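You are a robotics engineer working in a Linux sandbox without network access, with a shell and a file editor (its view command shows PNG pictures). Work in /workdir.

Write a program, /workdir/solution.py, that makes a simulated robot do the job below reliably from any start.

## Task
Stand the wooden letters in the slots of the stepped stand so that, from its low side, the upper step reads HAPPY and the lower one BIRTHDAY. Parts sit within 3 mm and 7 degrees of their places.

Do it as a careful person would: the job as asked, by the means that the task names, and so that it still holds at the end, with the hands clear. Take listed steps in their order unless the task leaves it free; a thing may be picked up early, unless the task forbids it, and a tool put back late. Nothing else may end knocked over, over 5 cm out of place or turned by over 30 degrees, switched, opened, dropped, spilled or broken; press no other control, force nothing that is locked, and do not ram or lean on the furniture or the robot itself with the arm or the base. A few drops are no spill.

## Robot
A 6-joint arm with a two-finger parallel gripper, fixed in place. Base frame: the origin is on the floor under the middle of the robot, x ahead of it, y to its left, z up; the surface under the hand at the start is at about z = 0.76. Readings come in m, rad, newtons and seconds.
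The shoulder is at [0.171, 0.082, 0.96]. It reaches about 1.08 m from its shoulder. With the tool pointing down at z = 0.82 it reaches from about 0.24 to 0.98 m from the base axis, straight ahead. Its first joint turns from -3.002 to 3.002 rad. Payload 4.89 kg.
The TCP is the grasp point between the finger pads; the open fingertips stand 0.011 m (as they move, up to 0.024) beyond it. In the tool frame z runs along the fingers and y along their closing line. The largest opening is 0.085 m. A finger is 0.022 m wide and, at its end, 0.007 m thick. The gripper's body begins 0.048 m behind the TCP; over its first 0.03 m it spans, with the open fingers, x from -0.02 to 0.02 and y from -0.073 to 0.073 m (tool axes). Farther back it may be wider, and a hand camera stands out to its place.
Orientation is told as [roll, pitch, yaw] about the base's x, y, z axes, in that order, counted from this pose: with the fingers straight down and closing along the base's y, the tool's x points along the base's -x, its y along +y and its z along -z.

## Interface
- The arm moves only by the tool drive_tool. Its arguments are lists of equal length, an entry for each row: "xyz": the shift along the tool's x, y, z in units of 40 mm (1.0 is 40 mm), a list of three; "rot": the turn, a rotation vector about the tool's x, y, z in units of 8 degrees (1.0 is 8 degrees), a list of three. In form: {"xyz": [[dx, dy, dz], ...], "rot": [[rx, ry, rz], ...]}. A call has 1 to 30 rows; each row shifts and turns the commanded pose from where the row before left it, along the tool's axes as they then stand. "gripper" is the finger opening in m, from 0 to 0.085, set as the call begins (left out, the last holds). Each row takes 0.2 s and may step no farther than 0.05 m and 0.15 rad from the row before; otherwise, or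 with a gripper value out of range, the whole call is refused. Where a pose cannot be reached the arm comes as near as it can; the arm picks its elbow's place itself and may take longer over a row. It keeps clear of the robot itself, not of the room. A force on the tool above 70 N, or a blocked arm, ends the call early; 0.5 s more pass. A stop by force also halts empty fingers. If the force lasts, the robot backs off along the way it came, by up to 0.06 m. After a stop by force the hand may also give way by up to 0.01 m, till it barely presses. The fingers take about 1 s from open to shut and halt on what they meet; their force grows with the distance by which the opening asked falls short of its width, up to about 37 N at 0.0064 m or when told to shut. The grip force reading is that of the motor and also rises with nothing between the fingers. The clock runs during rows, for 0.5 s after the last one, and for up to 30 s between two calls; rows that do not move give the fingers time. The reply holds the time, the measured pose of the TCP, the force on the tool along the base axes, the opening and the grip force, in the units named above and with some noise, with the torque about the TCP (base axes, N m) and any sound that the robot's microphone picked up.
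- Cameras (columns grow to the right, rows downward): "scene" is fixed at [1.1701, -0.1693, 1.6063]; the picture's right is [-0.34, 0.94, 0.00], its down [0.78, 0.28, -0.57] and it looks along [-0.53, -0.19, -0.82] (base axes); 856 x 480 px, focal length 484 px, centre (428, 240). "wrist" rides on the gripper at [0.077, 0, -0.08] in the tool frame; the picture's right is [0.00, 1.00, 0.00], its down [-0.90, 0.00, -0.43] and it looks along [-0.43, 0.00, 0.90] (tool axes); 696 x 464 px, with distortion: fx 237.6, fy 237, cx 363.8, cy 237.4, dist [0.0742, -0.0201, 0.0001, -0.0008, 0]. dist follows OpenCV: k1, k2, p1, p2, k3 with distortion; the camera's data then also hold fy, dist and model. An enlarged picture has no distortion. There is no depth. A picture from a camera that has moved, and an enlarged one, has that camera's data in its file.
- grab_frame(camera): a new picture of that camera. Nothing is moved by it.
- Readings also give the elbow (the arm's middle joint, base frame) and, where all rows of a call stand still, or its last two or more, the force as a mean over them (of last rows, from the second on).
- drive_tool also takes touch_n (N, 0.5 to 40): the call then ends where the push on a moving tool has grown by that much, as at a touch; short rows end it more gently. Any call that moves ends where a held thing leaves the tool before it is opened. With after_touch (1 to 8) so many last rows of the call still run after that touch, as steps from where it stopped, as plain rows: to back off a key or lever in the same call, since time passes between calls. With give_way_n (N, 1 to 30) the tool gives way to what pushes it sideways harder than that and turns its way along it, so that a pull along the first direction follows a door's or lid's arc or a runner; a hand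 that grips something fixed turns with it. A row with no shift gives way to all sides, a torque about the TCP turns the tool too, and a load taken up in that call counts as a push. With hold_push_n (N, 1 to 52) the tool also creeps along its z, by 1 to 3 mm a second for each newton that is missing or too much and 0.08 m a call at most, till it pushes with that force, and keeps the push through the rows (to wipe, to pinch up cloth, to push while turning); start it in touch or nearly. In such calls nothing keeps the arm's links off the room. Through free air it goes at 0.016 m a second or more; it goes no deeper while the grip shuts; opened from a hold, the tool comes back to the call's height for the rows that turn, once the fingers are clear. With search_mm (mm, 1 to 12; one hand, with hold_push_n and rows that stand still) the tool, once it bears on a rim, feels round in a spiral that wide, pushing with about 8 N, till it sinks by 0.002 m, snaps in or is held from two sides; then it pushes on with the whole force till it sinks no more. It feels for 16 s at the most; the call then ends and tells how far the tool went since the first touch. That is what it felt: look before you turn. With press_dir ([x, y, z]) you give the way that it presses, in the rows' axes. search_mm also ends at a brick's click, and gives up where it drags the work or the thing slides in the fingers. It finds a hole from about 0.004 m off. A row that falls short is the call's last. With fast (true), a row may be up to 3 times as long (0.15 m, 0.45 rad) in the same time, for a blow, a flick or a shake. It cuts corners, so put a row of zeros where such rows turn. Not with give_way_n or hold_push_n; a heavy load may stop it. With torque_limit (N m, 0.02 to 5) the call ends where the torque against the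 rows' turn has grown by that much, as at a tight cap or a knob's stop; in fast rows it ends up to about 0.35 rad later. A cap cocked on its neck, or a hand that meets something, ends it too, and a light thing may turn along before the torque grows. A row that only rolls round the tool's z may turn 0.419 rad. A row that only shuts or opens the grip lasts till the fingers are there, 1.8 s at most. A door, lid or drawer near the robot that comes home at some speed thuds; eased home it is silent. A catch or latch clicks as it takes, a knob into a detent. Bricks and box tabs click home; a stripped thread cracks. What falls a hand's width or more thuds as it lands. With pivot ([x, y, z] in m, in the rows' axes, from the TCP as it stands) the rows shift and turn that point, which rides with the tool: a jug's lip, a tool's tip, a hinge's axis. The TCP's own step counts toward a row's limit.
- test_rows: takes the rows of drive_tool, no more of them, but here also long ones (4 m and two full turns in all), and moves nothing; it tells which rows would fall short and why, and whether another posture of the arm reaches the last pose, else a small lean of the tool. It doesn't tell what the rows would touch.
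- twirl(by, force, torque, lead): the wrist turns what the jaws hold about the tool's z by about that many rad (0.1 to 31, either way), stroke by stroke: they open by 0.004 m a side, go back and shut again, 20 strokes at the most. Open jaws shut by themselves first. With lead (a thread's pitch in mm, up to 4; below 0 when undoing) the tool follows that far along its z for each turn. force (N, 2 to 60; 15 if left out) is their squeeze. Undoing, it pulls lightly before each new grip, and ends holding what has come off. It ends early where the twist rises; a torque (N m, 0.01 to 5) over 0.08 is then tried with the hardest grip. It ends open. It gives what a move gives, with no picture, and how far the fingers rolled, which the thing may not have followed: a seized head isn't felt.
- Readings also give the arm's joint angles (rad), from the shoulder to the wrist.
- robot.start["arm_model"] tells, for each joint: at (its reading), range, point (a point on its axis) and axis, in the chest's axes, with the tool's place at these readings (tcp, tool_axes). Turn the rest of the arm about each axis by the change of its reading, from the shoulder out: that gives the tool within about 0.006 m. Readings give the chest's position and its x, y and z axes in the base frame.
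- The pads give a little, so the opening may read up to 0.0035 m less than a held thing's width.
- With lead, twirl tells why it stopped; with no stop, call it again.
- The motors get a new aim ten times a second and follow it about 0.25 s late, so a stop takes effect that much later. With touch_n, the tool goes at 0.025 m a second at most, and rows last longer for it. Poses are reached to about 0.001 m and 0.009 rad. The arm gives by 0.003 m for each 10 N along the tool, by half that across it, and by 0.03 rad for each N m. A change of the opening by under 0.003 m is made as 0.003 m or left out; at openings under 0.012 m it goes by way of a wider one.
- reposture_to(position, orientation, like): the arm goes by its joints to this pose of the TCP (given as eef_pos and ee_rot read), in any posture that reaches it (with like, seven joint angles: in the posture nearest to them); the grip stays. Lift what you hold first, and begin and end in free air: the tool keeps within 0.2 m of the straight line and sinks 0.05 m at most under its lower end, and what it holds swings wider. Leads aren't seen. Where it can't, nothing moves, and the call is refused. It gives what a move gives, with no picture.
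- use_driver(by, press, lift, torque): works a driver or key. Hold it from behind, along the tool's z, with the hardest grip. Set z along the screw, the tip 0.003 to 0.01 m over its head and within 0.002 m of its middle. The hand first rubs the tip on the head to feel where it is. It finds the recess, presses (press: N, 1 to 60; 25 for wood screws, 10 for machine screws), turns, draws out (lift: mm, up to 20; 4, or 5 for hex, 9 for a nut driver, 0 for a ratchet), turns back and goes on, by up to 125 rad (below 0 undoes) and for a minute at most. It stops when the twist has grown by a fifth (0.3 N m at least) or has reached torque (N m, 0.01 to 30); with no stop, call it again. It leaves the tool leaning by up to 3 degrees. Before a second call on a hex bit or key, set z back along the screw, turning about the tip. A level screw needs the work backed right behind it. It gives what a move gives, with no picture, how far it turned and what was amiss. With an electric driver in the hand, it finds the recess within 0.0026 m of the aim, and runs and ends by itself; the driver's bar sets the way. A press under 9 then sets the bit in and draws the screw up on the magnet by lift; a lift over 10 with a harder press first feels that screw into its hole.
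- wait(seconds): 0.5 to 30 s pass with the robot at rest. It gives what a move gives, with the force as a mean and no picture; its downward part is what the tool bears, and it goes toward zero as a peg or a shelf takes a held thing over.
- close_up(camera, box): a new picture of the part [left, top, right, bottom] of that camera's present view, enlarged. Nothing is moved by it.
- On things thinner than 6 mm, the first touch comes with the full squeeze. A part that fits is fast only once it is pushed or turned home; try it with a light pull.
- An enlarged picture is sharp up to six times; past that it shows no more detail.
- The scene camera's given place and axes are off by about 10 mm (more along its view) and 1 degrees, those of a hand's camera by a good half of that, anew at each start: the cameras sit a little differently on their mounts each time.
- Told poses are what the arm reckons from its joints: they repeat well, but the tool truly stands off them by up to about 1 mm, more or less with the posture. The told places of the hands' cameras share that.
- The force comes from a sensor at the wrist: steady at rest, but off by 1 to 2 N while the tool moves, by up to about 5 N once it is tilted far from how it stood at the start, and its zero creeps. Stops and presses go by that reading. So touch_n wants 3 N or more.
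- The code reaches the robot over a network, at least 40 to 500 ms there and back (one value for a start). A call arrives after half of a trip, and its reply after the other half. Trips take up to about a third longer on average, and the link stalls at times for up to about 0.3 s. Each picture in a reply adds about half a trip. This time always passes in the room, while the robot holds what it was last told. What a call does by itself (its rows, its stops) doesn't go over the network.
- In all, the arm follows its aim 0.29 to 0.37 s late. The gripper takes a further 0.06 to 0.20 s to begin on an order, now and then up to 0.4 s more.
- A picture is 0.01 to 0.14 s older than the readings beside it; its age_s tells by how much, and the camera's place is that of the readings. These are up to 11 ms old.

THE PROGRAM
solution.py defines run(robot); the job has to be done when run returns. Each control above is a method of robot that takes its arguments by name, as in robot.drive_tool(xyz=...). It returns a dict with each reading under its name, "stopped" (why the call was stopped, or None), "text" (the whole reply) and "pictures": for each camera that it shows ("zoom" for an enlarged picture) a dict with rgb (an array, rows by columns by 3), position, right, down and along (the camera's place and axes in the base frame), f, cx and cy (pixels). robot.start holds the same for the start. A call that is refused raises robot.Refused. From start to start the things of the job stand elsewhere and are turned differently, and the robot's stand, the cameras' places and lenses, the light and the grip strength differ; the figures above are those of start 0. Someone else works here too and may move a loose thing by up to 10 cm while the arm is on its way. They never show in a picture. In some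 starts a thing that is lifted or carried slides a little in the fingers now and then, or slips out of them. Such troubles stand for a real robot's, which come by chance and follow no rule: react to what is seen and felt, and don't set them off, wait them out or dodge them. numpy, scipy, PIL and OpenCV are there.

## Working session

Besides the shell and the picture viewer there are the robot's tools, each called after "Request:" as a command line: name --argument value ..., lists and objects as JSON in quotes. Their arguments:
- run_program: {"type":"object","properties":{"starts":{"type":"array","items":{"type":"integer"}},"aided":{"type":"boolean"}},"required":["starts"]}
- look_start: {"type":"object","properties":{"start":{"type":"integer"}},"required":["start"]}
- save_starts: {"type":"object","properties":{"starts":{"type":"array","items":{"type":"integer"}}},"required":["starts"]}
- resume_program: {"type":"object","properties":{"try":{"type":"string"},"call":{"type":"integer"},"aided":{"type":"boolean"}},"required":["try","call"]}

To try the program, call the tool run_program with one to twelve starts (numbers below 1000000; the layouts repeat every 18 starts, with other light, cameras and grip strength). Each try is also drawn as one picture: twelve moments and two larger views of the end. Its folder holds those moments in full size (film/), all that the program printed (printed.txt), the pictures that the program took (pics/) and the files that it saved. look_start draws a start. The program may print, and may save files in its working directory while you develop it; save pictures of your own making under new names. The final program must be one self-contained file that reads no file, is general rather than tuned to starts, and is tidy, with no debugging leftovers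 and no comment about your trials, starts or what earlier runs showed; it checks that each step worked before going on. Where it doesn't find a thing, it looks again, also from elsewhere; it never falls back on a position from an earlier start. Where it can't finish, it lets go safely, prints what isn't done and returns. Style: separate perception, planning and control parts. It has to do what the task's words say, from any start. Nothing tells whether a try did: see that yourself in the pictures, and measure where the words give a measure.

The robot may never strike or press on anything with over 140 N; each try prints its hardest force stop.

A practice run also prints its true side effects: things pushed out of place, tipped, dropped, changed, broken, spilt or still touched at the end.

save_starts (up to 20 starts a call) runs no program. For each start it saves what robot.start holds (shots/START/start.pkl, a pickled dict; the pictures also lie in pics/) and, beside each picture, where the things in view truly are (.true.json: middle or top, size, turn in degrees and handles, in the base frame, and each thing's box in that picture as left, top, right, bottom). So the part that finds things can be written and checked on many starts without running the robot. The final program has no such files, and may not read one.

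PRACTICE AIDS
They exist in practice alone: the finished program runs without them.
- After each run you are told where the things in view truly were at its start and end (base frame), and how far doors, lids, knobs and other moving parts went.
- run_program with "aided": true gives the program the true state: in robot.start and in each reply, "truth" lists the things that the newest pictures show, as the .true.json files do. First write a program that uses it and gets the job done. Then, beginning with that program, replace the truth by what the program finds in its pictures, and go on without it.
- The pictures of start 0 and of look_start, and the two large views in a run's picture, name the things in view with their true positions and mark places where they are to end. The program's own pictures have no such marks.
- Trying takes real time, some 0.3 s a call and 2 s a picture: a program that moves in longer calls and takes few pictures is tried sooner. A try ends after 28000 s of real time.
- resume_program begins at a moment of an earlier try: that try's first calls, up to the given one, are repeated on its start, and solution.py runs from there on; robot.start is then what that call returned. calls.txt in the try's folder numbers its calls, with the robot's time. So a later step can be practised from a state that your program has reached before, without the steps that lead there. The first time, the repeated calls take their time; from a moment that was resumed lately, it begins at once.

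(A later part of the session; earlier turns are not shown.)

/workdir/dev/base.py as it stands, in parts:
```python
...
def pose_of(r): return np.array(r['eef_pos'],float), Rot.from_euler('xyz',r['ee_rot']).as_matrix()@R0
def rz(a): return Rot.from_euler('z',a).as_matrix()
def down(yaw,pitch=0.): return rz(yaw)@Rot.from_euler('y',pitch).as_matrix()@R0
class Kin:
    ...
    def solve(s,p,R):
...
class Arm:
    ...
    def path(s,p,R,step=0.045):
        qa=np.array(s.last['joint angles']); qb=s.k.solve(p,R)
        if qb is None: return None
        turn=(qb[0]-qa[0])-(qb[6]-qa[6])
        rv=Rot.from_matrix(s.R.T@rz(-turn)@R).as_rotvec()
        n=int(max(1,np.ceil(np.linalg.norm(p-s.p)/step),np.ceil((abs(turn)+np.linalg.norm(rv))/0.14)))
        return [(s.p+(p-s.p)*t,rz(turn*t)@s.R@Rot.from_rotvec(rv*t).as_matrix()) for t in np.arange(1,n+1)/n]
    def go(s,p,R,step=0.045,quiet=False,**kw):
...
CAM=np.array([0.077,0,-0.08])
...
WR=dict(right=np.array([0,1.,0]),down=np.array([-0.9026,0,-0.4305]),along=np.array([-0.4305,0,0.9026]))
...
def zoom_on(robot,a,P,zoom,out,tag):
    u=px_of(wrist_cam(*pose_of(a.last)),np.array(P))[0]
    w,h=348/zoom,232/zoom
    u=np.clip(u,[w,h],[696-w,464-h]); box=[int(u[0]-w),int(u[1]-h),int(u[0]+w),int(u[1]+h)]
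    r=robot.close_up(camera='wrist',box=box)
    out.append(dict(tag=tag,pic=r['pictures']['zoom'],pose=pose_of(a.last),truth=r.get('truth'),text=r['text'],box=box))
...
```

View /workdir/view/a.png

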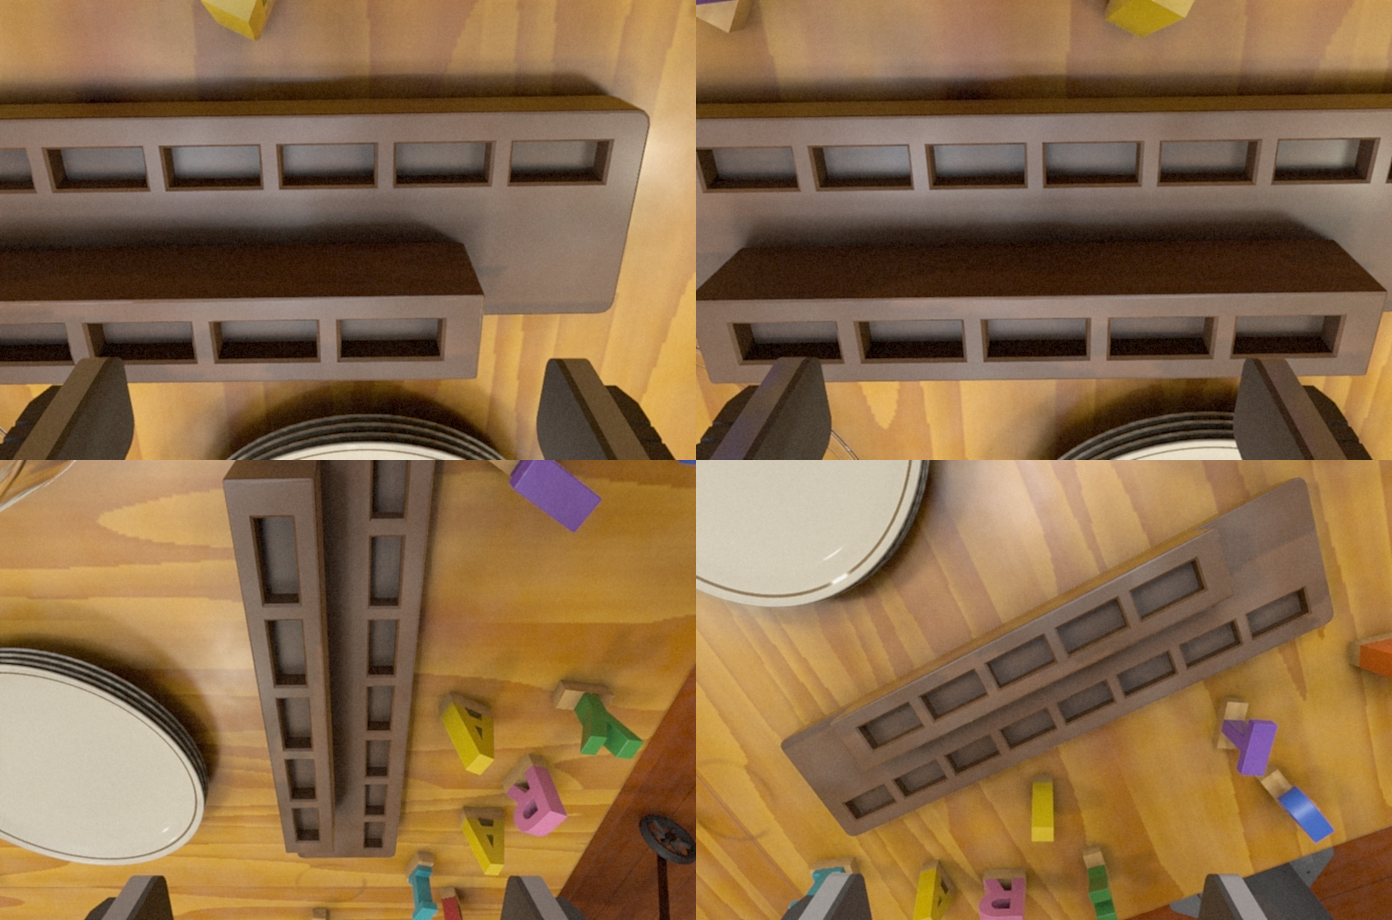

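```bash
cd /workdir; cat > dev/fit0.py <<'E'
import sys; sys.path.insert(0,'/workdir/dev')
from base import *
from scipy.optimize import least_squares
class V:
    def __init__(s,pic):
        s.rgb=pic['rgb']; s.f=pic['f']; s.c=np.array([pic['cx'],pic['cy']])-0.5
        s.R=Rot.from_matrix(np.c_[pic['right'],pic['down'],pic['along']]).as_matrix(); s.t=np.array(pic['position'])
        s.img=cv2.GaussianBlur(np.log(s.rgb.astype(np.float32)+25),(0,0),0.7)
    def cam(s,m): return s.R@Rot.from_rotvec(m[3:6]).as_matrix(), s.t+s.R@m[:3]
    def proj(s,P,m):
        R,t=s.cam(m); d=(P-t)@R
        return d[:,:2]/d[:,2:]*s.f*(1+(m[6] if len(m)>6 else 0))+s.c
def peaks(v,u,n,reach,sig):
    k=np.arange(-reach-1,reach+2,0.5); t=np.c_[-n[:,1],n[:,0]]
    prof=0
    for o in (-2,0,2):
        q=(u+o*t)[:,None]+k[None,:,None]*n[:,None]
        prof=prof+cv2.remap(v.img,q[...,0].astype(np.float32),q[...,1].astype(np.float32),cv2.INTER_LINEAR,borderMode=cv2.BORDER_REPLICATE)/3
    g=np.linalg.norm(prof[:,2:]-prof[:,:-2],axis=2); k=k[1:-1]
    pk=(g[:,1:-1]>=g[:,2:])&(g[:,1:-1]>g[:,:-2])
    sc=np.minimum(g[:,1:-1],0.15)*pk*np.exp(-0.5*(k[1:-1]/sig)**2)
    i=sc.argmax(1)+1; r=np.arange(len(u)); a,b,c=g[r,i-1],g[r,i],g[r,i+1]
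    d=k[i]+0.25*(a-c)/np.minimum(a-2*b+c,-1e-6)
    return d,b*pk.any(1)
names='L W h1 UL y0 y1 h2 pitch ya yb rl rw'.split()
def stand_pts(d):
    L,W,h1,UL,y0,y1,h2,pitch,ya,yb,rl,rw=d
    P=[];T=[];G=[]
    def seg(a,b,n,g):
        a,b=np.array(a),np.array(b)
        for t in (np.arange(n)+1)/(n+1): P.append(a+(b-a)*t);T.append((b-a)/np.linalg.norm(b-a));G.append(g)
    def rect(x,y,z,a,b,na,nb,g):
        for s in (-1,1):
            seg([x-a,y+s*b,z],[x+a,y+s*b,z],na,g); seg([x+s*a,y-b,z],[x+s*a,y+b,z],nb,g)
    rect(0,0,h1,L,W,30,8,0); rect(0,(y0+y1)/2,h2,UL,(y1-y0)/2,24,5,1)
    for i in range(8): rect((i-3.5)*pitch,ya,h1,rl,rw,5,3,2)
    for i in range(5): rect((i-2)*pitch,yb,h2,rl,rw,5,3,3)
    return np.array(P),np.array(T),np.array(G)
def hidden(P,c,d):
    L,W,h1,UL,y0,y1,h2=d[:7]; lo=np.array([-UL,y0,0])-0.001; hi=np.array([UL+.001,y1+.001,h2-0.001])
    D=c-P; t0=(lo-P)/D; t1=(hi-P)/D
    return np.minimum(np.maximum(t0,t1).min(1),1)>np.maximum(np.minimum(t0,t1).max(1),0)
def world(x,P): return P@rz(x[3]).T+x[:3]
if __name__=='__main__':
    D=pickle.load(open('runs/004_start0/data.pkl','rb'))
    S=[V(d['pic']) for d in D if d['tag']=='stand']
    x=np.r_[0.717,-0.424,0.76,np.radians(-134),np.zeros(7),0.186,0.044,0.022,0.12,0.008,0.044,0.072,0.044,-0.024,0.026,0.02,0.01]
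    x0=x.copy(); sg=np.r_[[1]*4,[0.02]*3,[0.03]*3,0.01,[0.005]*12]; sg[4+7+6]=1e-6
    for sig in (16,12,10,8,6,5,4,3,3,2,2,1.5,1.5,1.5):
        M=[]
        P,T,G=stand_pts(x[11:])
        for v in S:
            u=v.proj(world(x,P),x[4:11]); t=v.proj(world(x,P+1e-3*T),x[4:11])-u; t/=np.linalg.norm(t,axis=1)[:,None]; n=np.c_[-t[:,1],t[:,0]]
            c=(v.cam(x[4:11])[1]-x[:3])@rz(x[3])
            ok=~hidden(P,c,x[11:])&(u>3).all(1)&(u<[692,456]).all(1)
            d,g=peaks(v,u,n,int(2*sig)+1,sig); ok&=g>0.02
            M.append((ok,u+d[:,None]*n,n))
        def res(x,parts=False):
            W=world(x,stand_pts(x[11:])[0]); r=[((v.proj(W[ok],x[4:11])-m[ok])*n[ok]).sum(1) for v,(ok,m,n) in zip(S,M)]
            return r if parts else np.r_[np.concatenate(r),(x-x0)/sg*(1 if sig<5 else 5)]
        x=least_squares(res,x,loss='cauchy',f_scale=sig/3,x_scale=np.minimum(sg,0.01),max_nfev=8).x
        print(sig,np.round(x[:4],4),np.round(x[4:11]*1000,1),np.round(np.median(abs(res(x))),2))
    print(dict(zip(names,np.round(x[11:]*1000,2))))
    print([round(float(np.median(abs(r))),2) for r in res(x,True)])
    np.save('dev/x0.npy',x)
    ims=[]
    for i in (14,15,5,8):
        v=S[i]; im=(255*(v.rgb[:,:,::-1]/255.)**0.7).astype(np.uint8).copy()
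        for u in v.proj(world(x,stand_pts(x[11:])[0]),x[4:11])[M[i][0]]: cv2.circle(im,tuple(np.round(u*16).astype(int)),12,(0,255,0),-1,cv2.LINE_AA,4)
        ims.append(im)
    cv2.imwrite('view/a.png',np.vstack([np.hstack(ims[:2]),np.hstack(ims[2:])]))
E
python3 dev/fit0.py
```

```text
16 [ 0.717  -0.4235  0.7599 -2.3408] [ 1.1  0.  -8.3 -1.6  3.7 -0.7 11.8] 1.27
12 [ 0.7167 -0.4238  0.7601 -2.3412] [ 1.7 -0.1 -7.9 -2.9  4.2 -1.5  3. ] 0.65
10 [ 0.7167 -0.4239  0.7601 -2.3414] [ 1.9  0.1 -7.2 -1.9  3.9 -1.2 -0.5] 0.62
8 [ 0.7167 -0.4239  0.76   -2.3413] [ 2.   0.2 -7.4 -1.4  3.5 -1.1  0.5] 0.59
6 [ 0.7167 -0.4239  0.7599 -2.3414] [ 2.2  0.2 -7.3 -1.2  3.  -1.1  0.8] 0.57
5 [ 0.7167 -0.4239  0.7598 -2.3413] [ 2.3  0.2 -7.5 -1.4  2.6 -1.2  1.3] 0.53
4 [ 0.7166 -0.4239  0.7598 -2.3413] [ 2.4 -0.  -7.8 -2.1  2.4 -1.2  1.7] 0.49
3 [ 0.7166 -0.4238  0.7598 -2.3413] [ 2.4 -0.3 -7.9 -3.1  2.3 -1.2  0.9] 0.44
3 [ 0.7165 -0.4237  0.7599 -2.3413] [ 2.4 -0.6 -7.7 -4.6  2.5 -1.3 -0.7] 0.38
2 [ 0.7165 -0.4236  0.7599 -2.3414] [ 2.4 -0.7 -7.5 -4.8  2.3 -1.2 -1.7] 0.37
2 [ 0.7165 -0.4236  0.7599 -2.3414] [ 2.4 -0.7 -7.5 -4.8  2.3 -1.2 -1.8] 0.37
1.5 [ 0.7165 -0.4236  0.7599 -2.3414] [ 2.4 -0.7 -7.4 -4.8  2.2 -1.2 -2. ] 0.36
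1.5 [ 0.7165 -0.4236  0.7599 -2.3414] [ 2.4 -0.7 -7.5 -4.8  2.2 -1.2 -1.8] 0.36
1.5 [ 0.7165 -0.4236  0.7599 -2.3414] [ 2.4 -0.7 -7.5 -4.8  2.2 -1.2 -1.7] 0.36
{'L': np.float64(185.11), 'W': np.float64(43.56), 'h1': np.float64(29.47), 'UL': np.float64(119.48), 'y0': np.float64(8.32), 'y1': np.float64(43.63), 'h2': np.float64(72.0), 'pitch': np.float64(43.63), 'ya': np.float64(-23.97), 'yb': np.float64(26.04), 'rl': np.float64(18.2), 'rw': np.float64(9.0)}
[0.3, 0.28, 0.32, 0.27, 0.46, 0.46, 0.46, 0.43, 0.41, 0.26, 0.34, 0.56, 0.31, 0.45, 0.35, 0.46, 0.28, 0.45]
```

View /workdir/view/a.png

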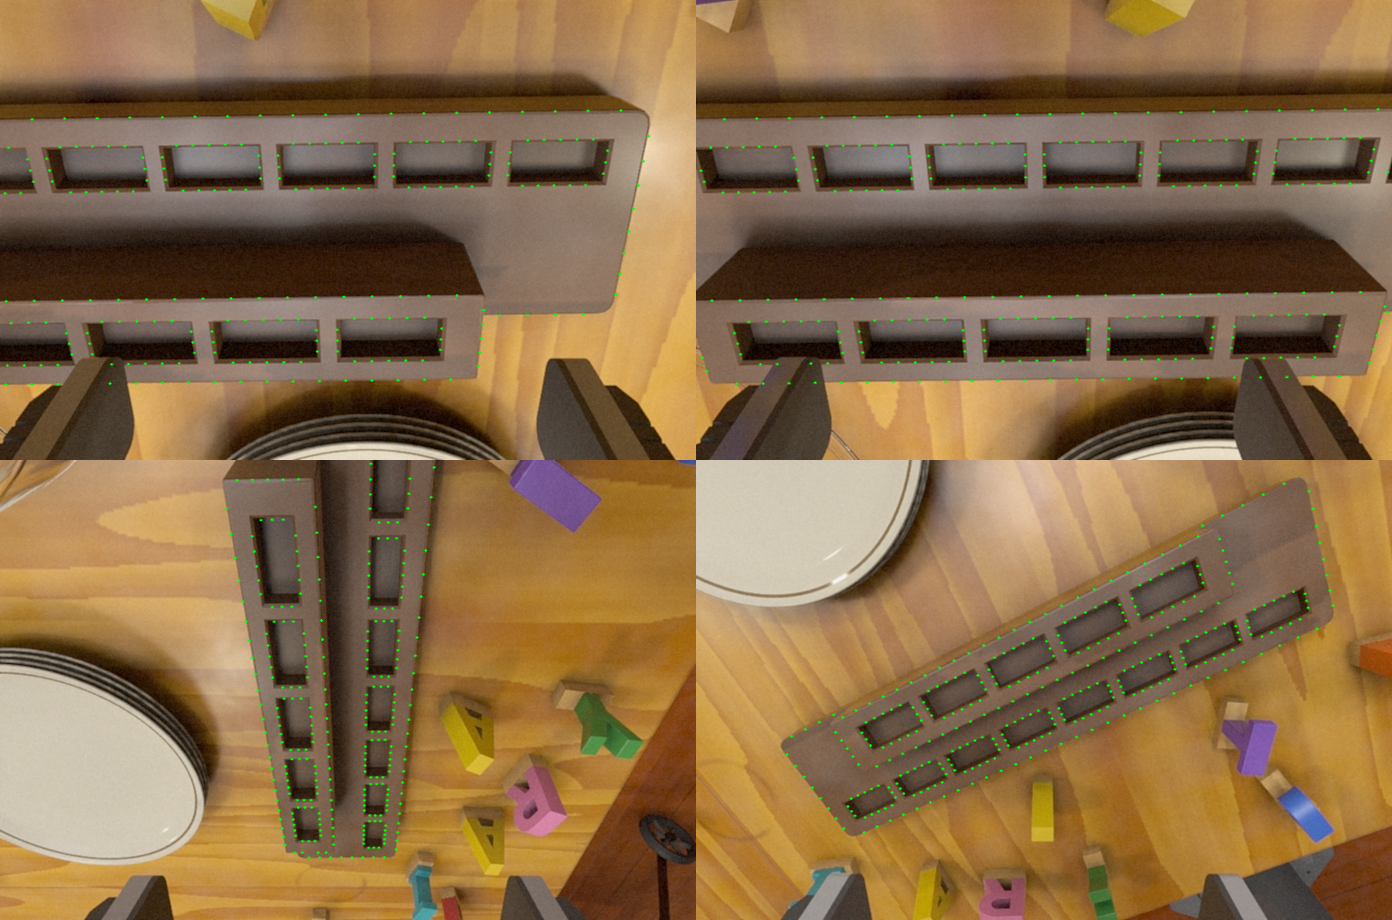

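```bash
cd /workdir; cat > dev/rect0.py <<'E'
from fit0 import *
D=pickle.load(open('runs/004_start0/data.pkl','rb'))
S=[V(d['pic']) for d in D if d['tag']=='stand']; x=np.load('dev/x0.npy')
def rect(v,z,xr,yr,s):
    X,Y=np.meshgrid(np.arange(xr[0],xr[1],1/s),np.arange(yr[0],yr[1],1/s))
    u=v.proj(world(x,np.c_[X.ravel(),Y.ravel(),np.full(X.size,z)]/1000),x[4:11]).reshape(*X.shape,2).astype(np.float32)
    im=cv2.remap(v.rgb[:,:,::-1],u[...,0],u[...,1],cv2.INTER_CUBIC)
    return np.clip(330*(im/255.)**0.7,0,255).astype(np.uint8)
rows=[]
for i,xr in ((13,(-190,-10)),(15,(-90,90)),(17,(10,190))):
    im=rect(S[i],30,xr,(-48,-8),9)
    for k in range(8):
        for s in (-1,1):
            c=int(((k-3.5)*44+s*19.5-xr[0])*9); cv2.line(im,(c,60),(c,120),(0,255,0),1)
    for y in (-44,-33.5,-14.5): cv2.line(im,(0,int((y+48)*9)),(1620,int((y+48)*9)),(0,255,0),1) if i==15 else None
    rows.append(im)
im=rect(S[15],72,(-90,90),(4,48),9)
for k in range(5):
    for s in (-1,1):
        c=int(((k-2)*44+s*19.5+90)*9); cv2.line(im,(c,60),(c,110),(0,255,0),1)
rows.append(im)
cv2.imwrite('view/a.png',np.vstack(rows))
E
cd /workdir; PYTHONPATH=dev python3 dev/rect0.py
```

```text
Traceback (most recent call last):
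  File "/workdir/dev/rect0.py", line 1, in <module>
    from fit0 import *
  File "/workdir/dev/fit0.py", line 2, in <module>
    from base import *
  File "/workdir/dev/base.py", line 1, in <module>
    import numpy as np, pickle, time, cv2
ModuleNotFoundError: No module named 'cv2'
```

View /workdir/view/a.png

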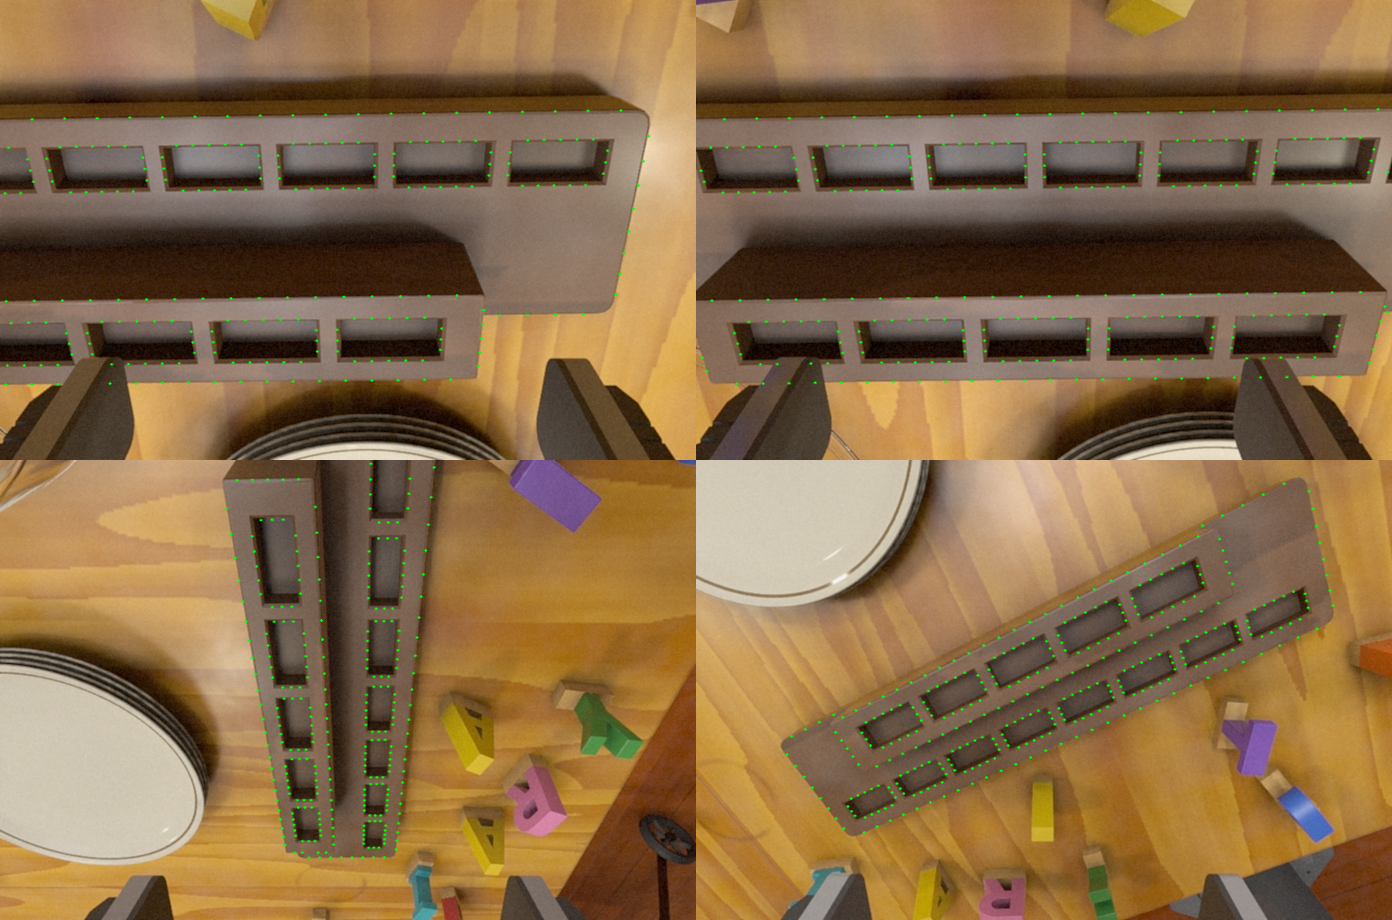

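```bash
cd /workdir; python3 dev/rect0.py && python3 -c "
import cv2; im=cv2.imread('view/a.png'); cv2.imwrite('view/a.png',cv2.resize(im,None,fx=0.8,fy=0.8,interpolation=cv2.INTER_AREA))"
```

```text
(no output)
```

View /workdir/view/a.png

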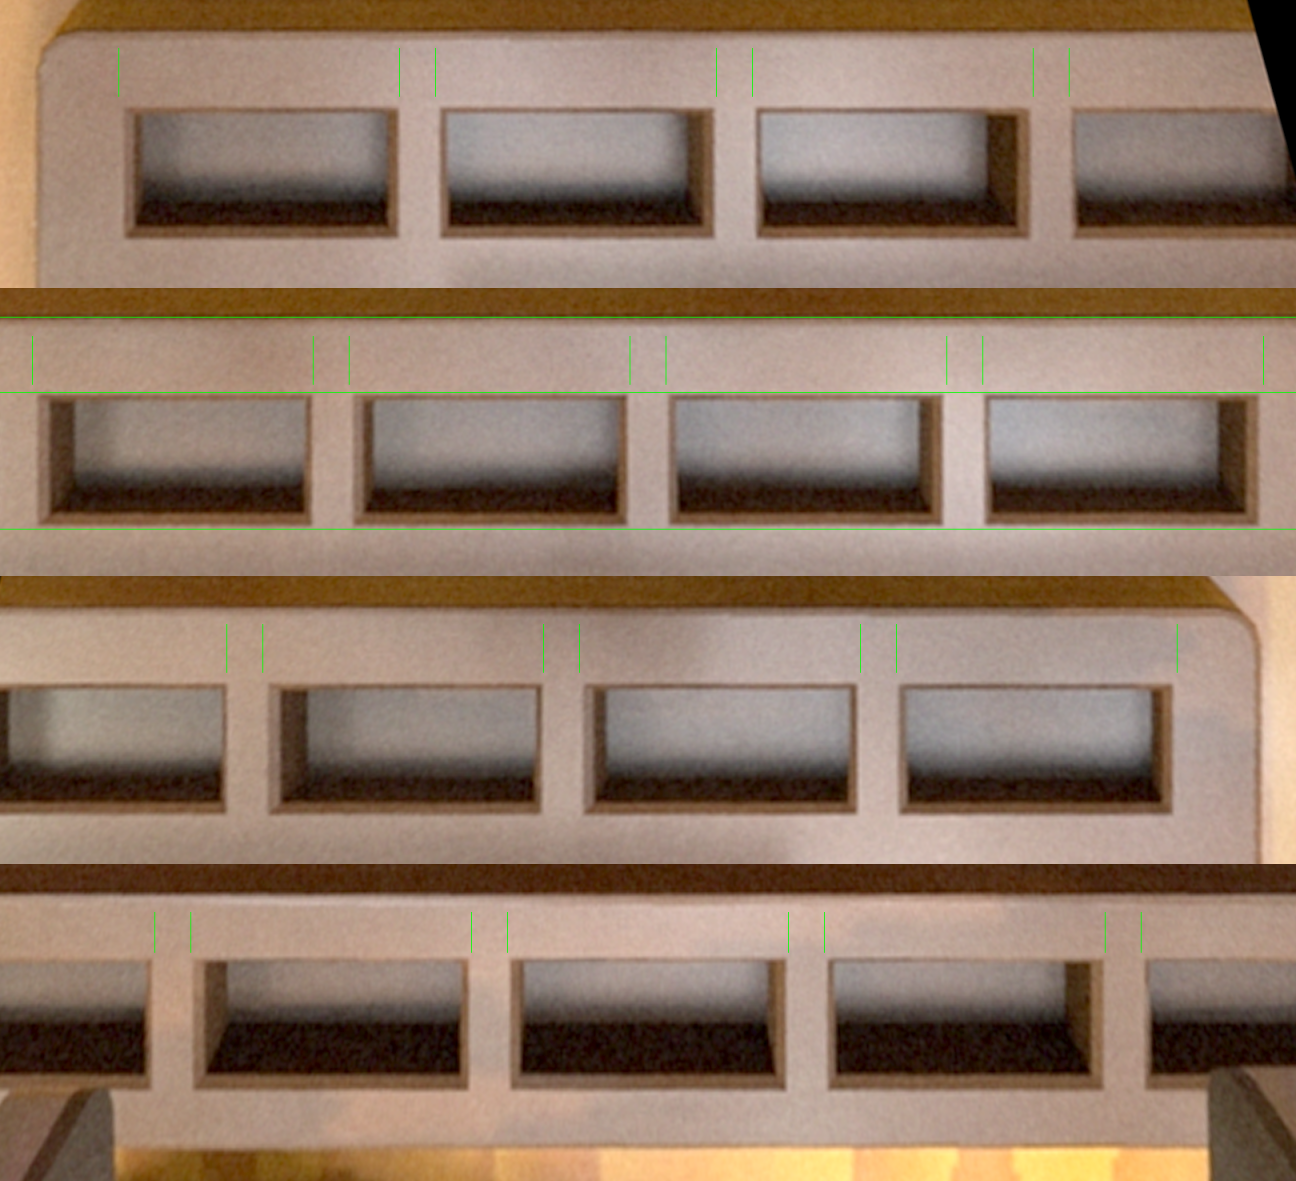

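```bash
cd /workdir; cat > dev/rect1.py <<'E'
from fit0 import *
D=pickle.load(open('runs/004_start0/data.pkl','rb'))
L=[d for d in D if isinstance(d['tag'],tuple) and len(d['tag'])==4]; x=np.load('dev/x0.npy')
ims=[]; s=8
for i in (22,26,8,29,12,14,16,19,24):
    d=L[i]; v=V(d['pic']); c=np.array(d['tag'][1]); c[2]=0.76
    X,Z=np.meshgrid(np.arange(-22,22,1/s),np.arange(66,-4,-1/s))
    u=v.proj(np.c_[X.ravel(),np.full(X.size,-7.5),Z.ravel()]/1000@rz(np.radians(d['tag'][2])).T+c,x[4:11]).reshape(*X.shape,2).astype(np.float32)
    im=cv2.remap(v.rgb[:,:,::-1],u[...,0],u[...,1],cv2.INTER_CUBIC); im=np.clip(300*(im/255.)**0.7,0,255).astype(np.uint8)
    o=im.copy()
    for k in range(-20,21,5): cv2.line(o,((k+22)*s,0),((k+22)*s,999),(255,255,255) if k%10==0 else (0,0,0),1)
    for k in range(0,66,5): cv2.line(o,(0,(66-k)*s),(999,(66-k)*s),(255,255,255) if k%10==0 else (0,0,0),1)
    ims.append(cv2.addWeighted(im,0.7,o,0.3,0))
ims.append(ims[0]*0)
cv2.imwrite('view/a.png',np.vstack([np.hstack(ims[:5]),np.hstack(ims[5:])]))
E
python3 dev/rect1.py
```

```text
(no output)
```

View /workdir/view/a.png

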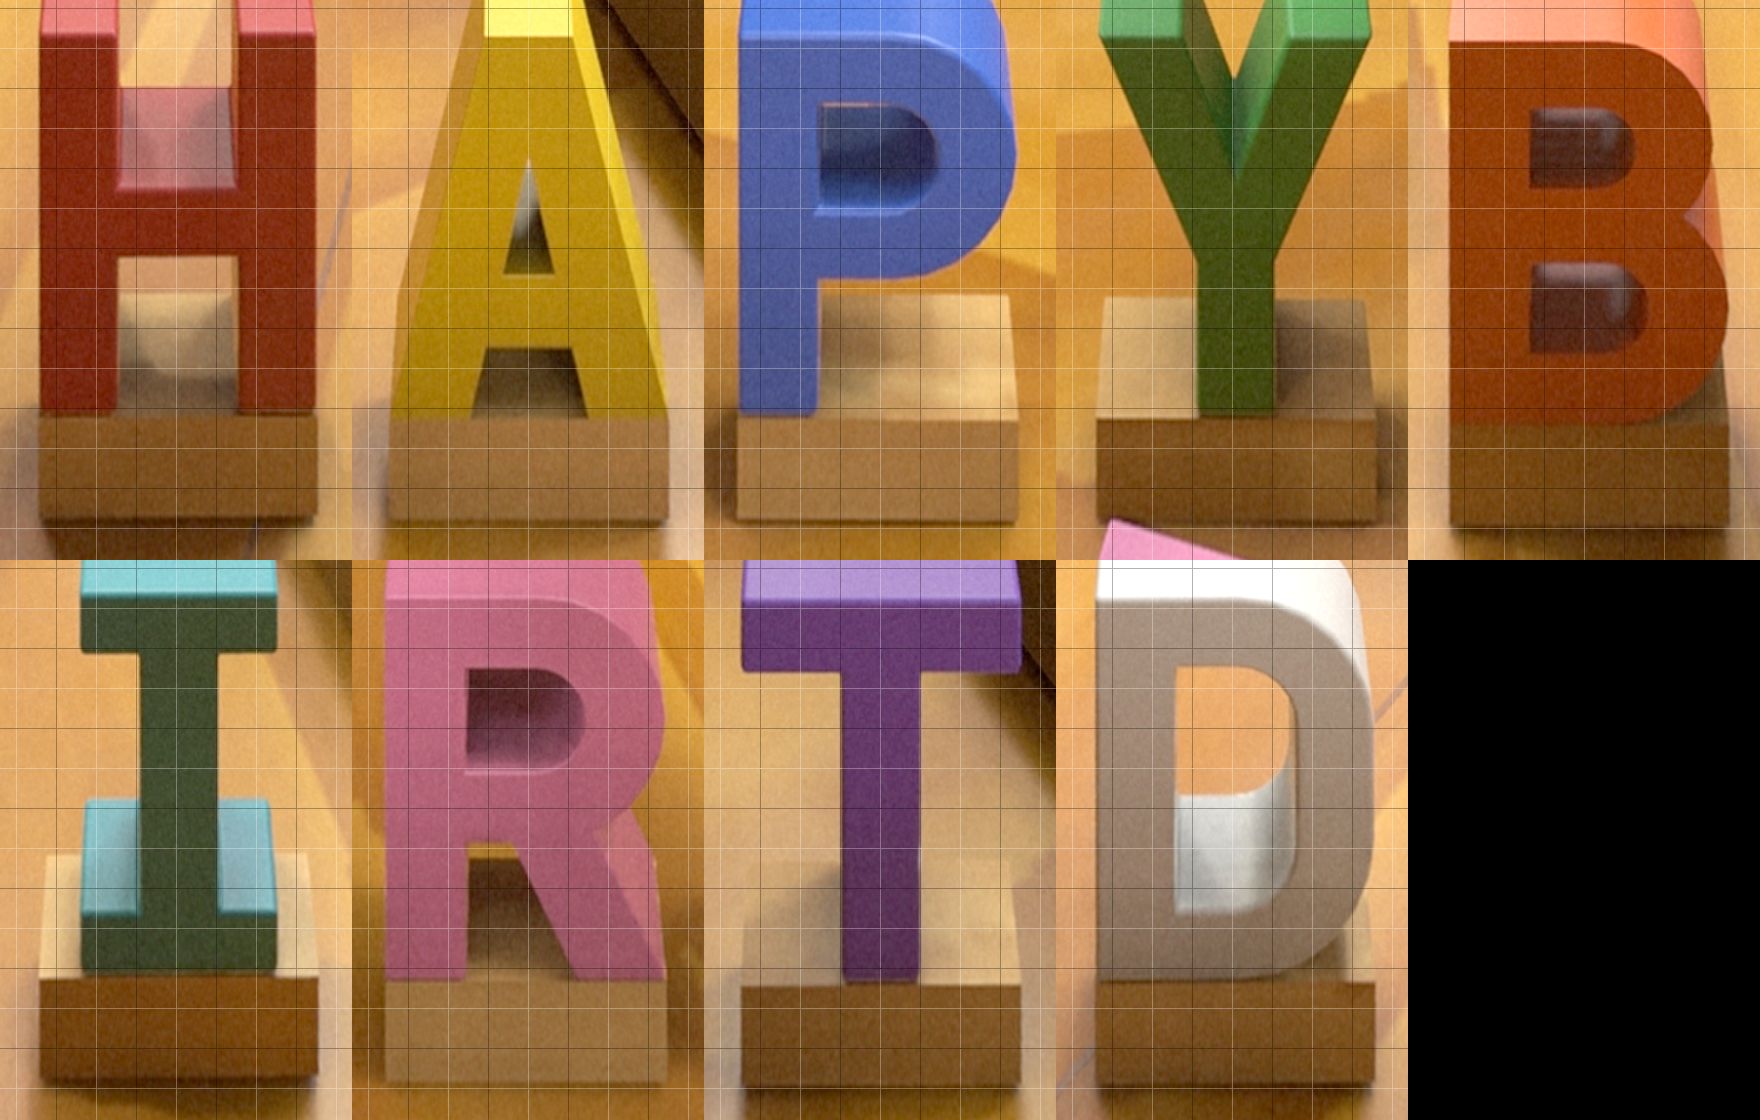

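```bash
cd /workdir; cat dev/base.py > solution.py; cat >> solution.py <<'E'
def run(robot):
    a=Arm(robot); out=[]; seen={}
    def note(r):
        for t in r.get('truth') or []: seen[(t['name'],tuple(t['centre']))]=t
    def shot(cam,box,tag):
        r=robot.close_up(camera=cam,box=box); note(r)
        out.append(dict(tag=tag,pic=r['pictures']['zoom'],pose=pose_of(a.last),box=box,cam=cam,q=a.last['joint angles']))
    note(robot.start)
    st=[t for t in robot.start['truth'] if 'stand' in t['name']][0]
    c=np.array(st['centre']); bear=np.arctan2(c[1],c[0]-0.06)
    a.go([a.p[0],a.p[1],1.12],a.R,quiet=True)
    for k in (-48,-24,0,24,48):
        b=bear+np.radians(k)
        a.go([0.06+0.64*np.cos(b),0.64*np.sin(b),1.12],down(b,-np.radians(10)),quiet=True); a.last=robot.wait(seconds=0.5)
        shot('wrist',[0,0,696,464],('wide',k))
        shot('wrist',[30,40,378,272],('tile',k)); shot('wrist',[350,40,698-2,272],('tile',k))
        if k==48:
            for box in ([0,0,428,240],[428,0,856,240],[0,240,428,480],[428,240,856,480]): shot('scene',box,('scene',0))
    ax=bear+(np.radians(st['yaw'])-bear)%np.pi
    out_dir=np.array([np.cos(bear),np.sin(bear),0])
    for yaw,lean in ((ax,0),(ax,25),(ax-np.pi/2,20),(ax-np.pi/2,-5),(ax-np.pi,0),(ax-np.pi,25)):
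        R=Rot.from_rotvec(np.radians(lean)*np.cross(out_dir,[0,0,1])).as_matrix()@down(yaw)
        d=R@WR['along']*0.96-0.28*(R@WR['down'])
        cam=c-d*(1.10-c[2])/-d[2]; p=cam-R@CAM; p[2]=max(p[2],1.02)
        for _ in range(20):
            if a.k.solve(p,R) is not None: break
            p=p-0.01*out_dir
        if a.go(p,R,quiet=True) is None: continue
        a.last=robot.wait(seconds=0.5)
        zoom_on(robot,a,c,1.9,out,('stand',lean)); out[-1]['cam']='wrist'; note(out[-1])
    pickle.dump(dict(views=out,truth=list(seen.values())),open('data.pkl','wb'))
E
```

```text
(no output)
```

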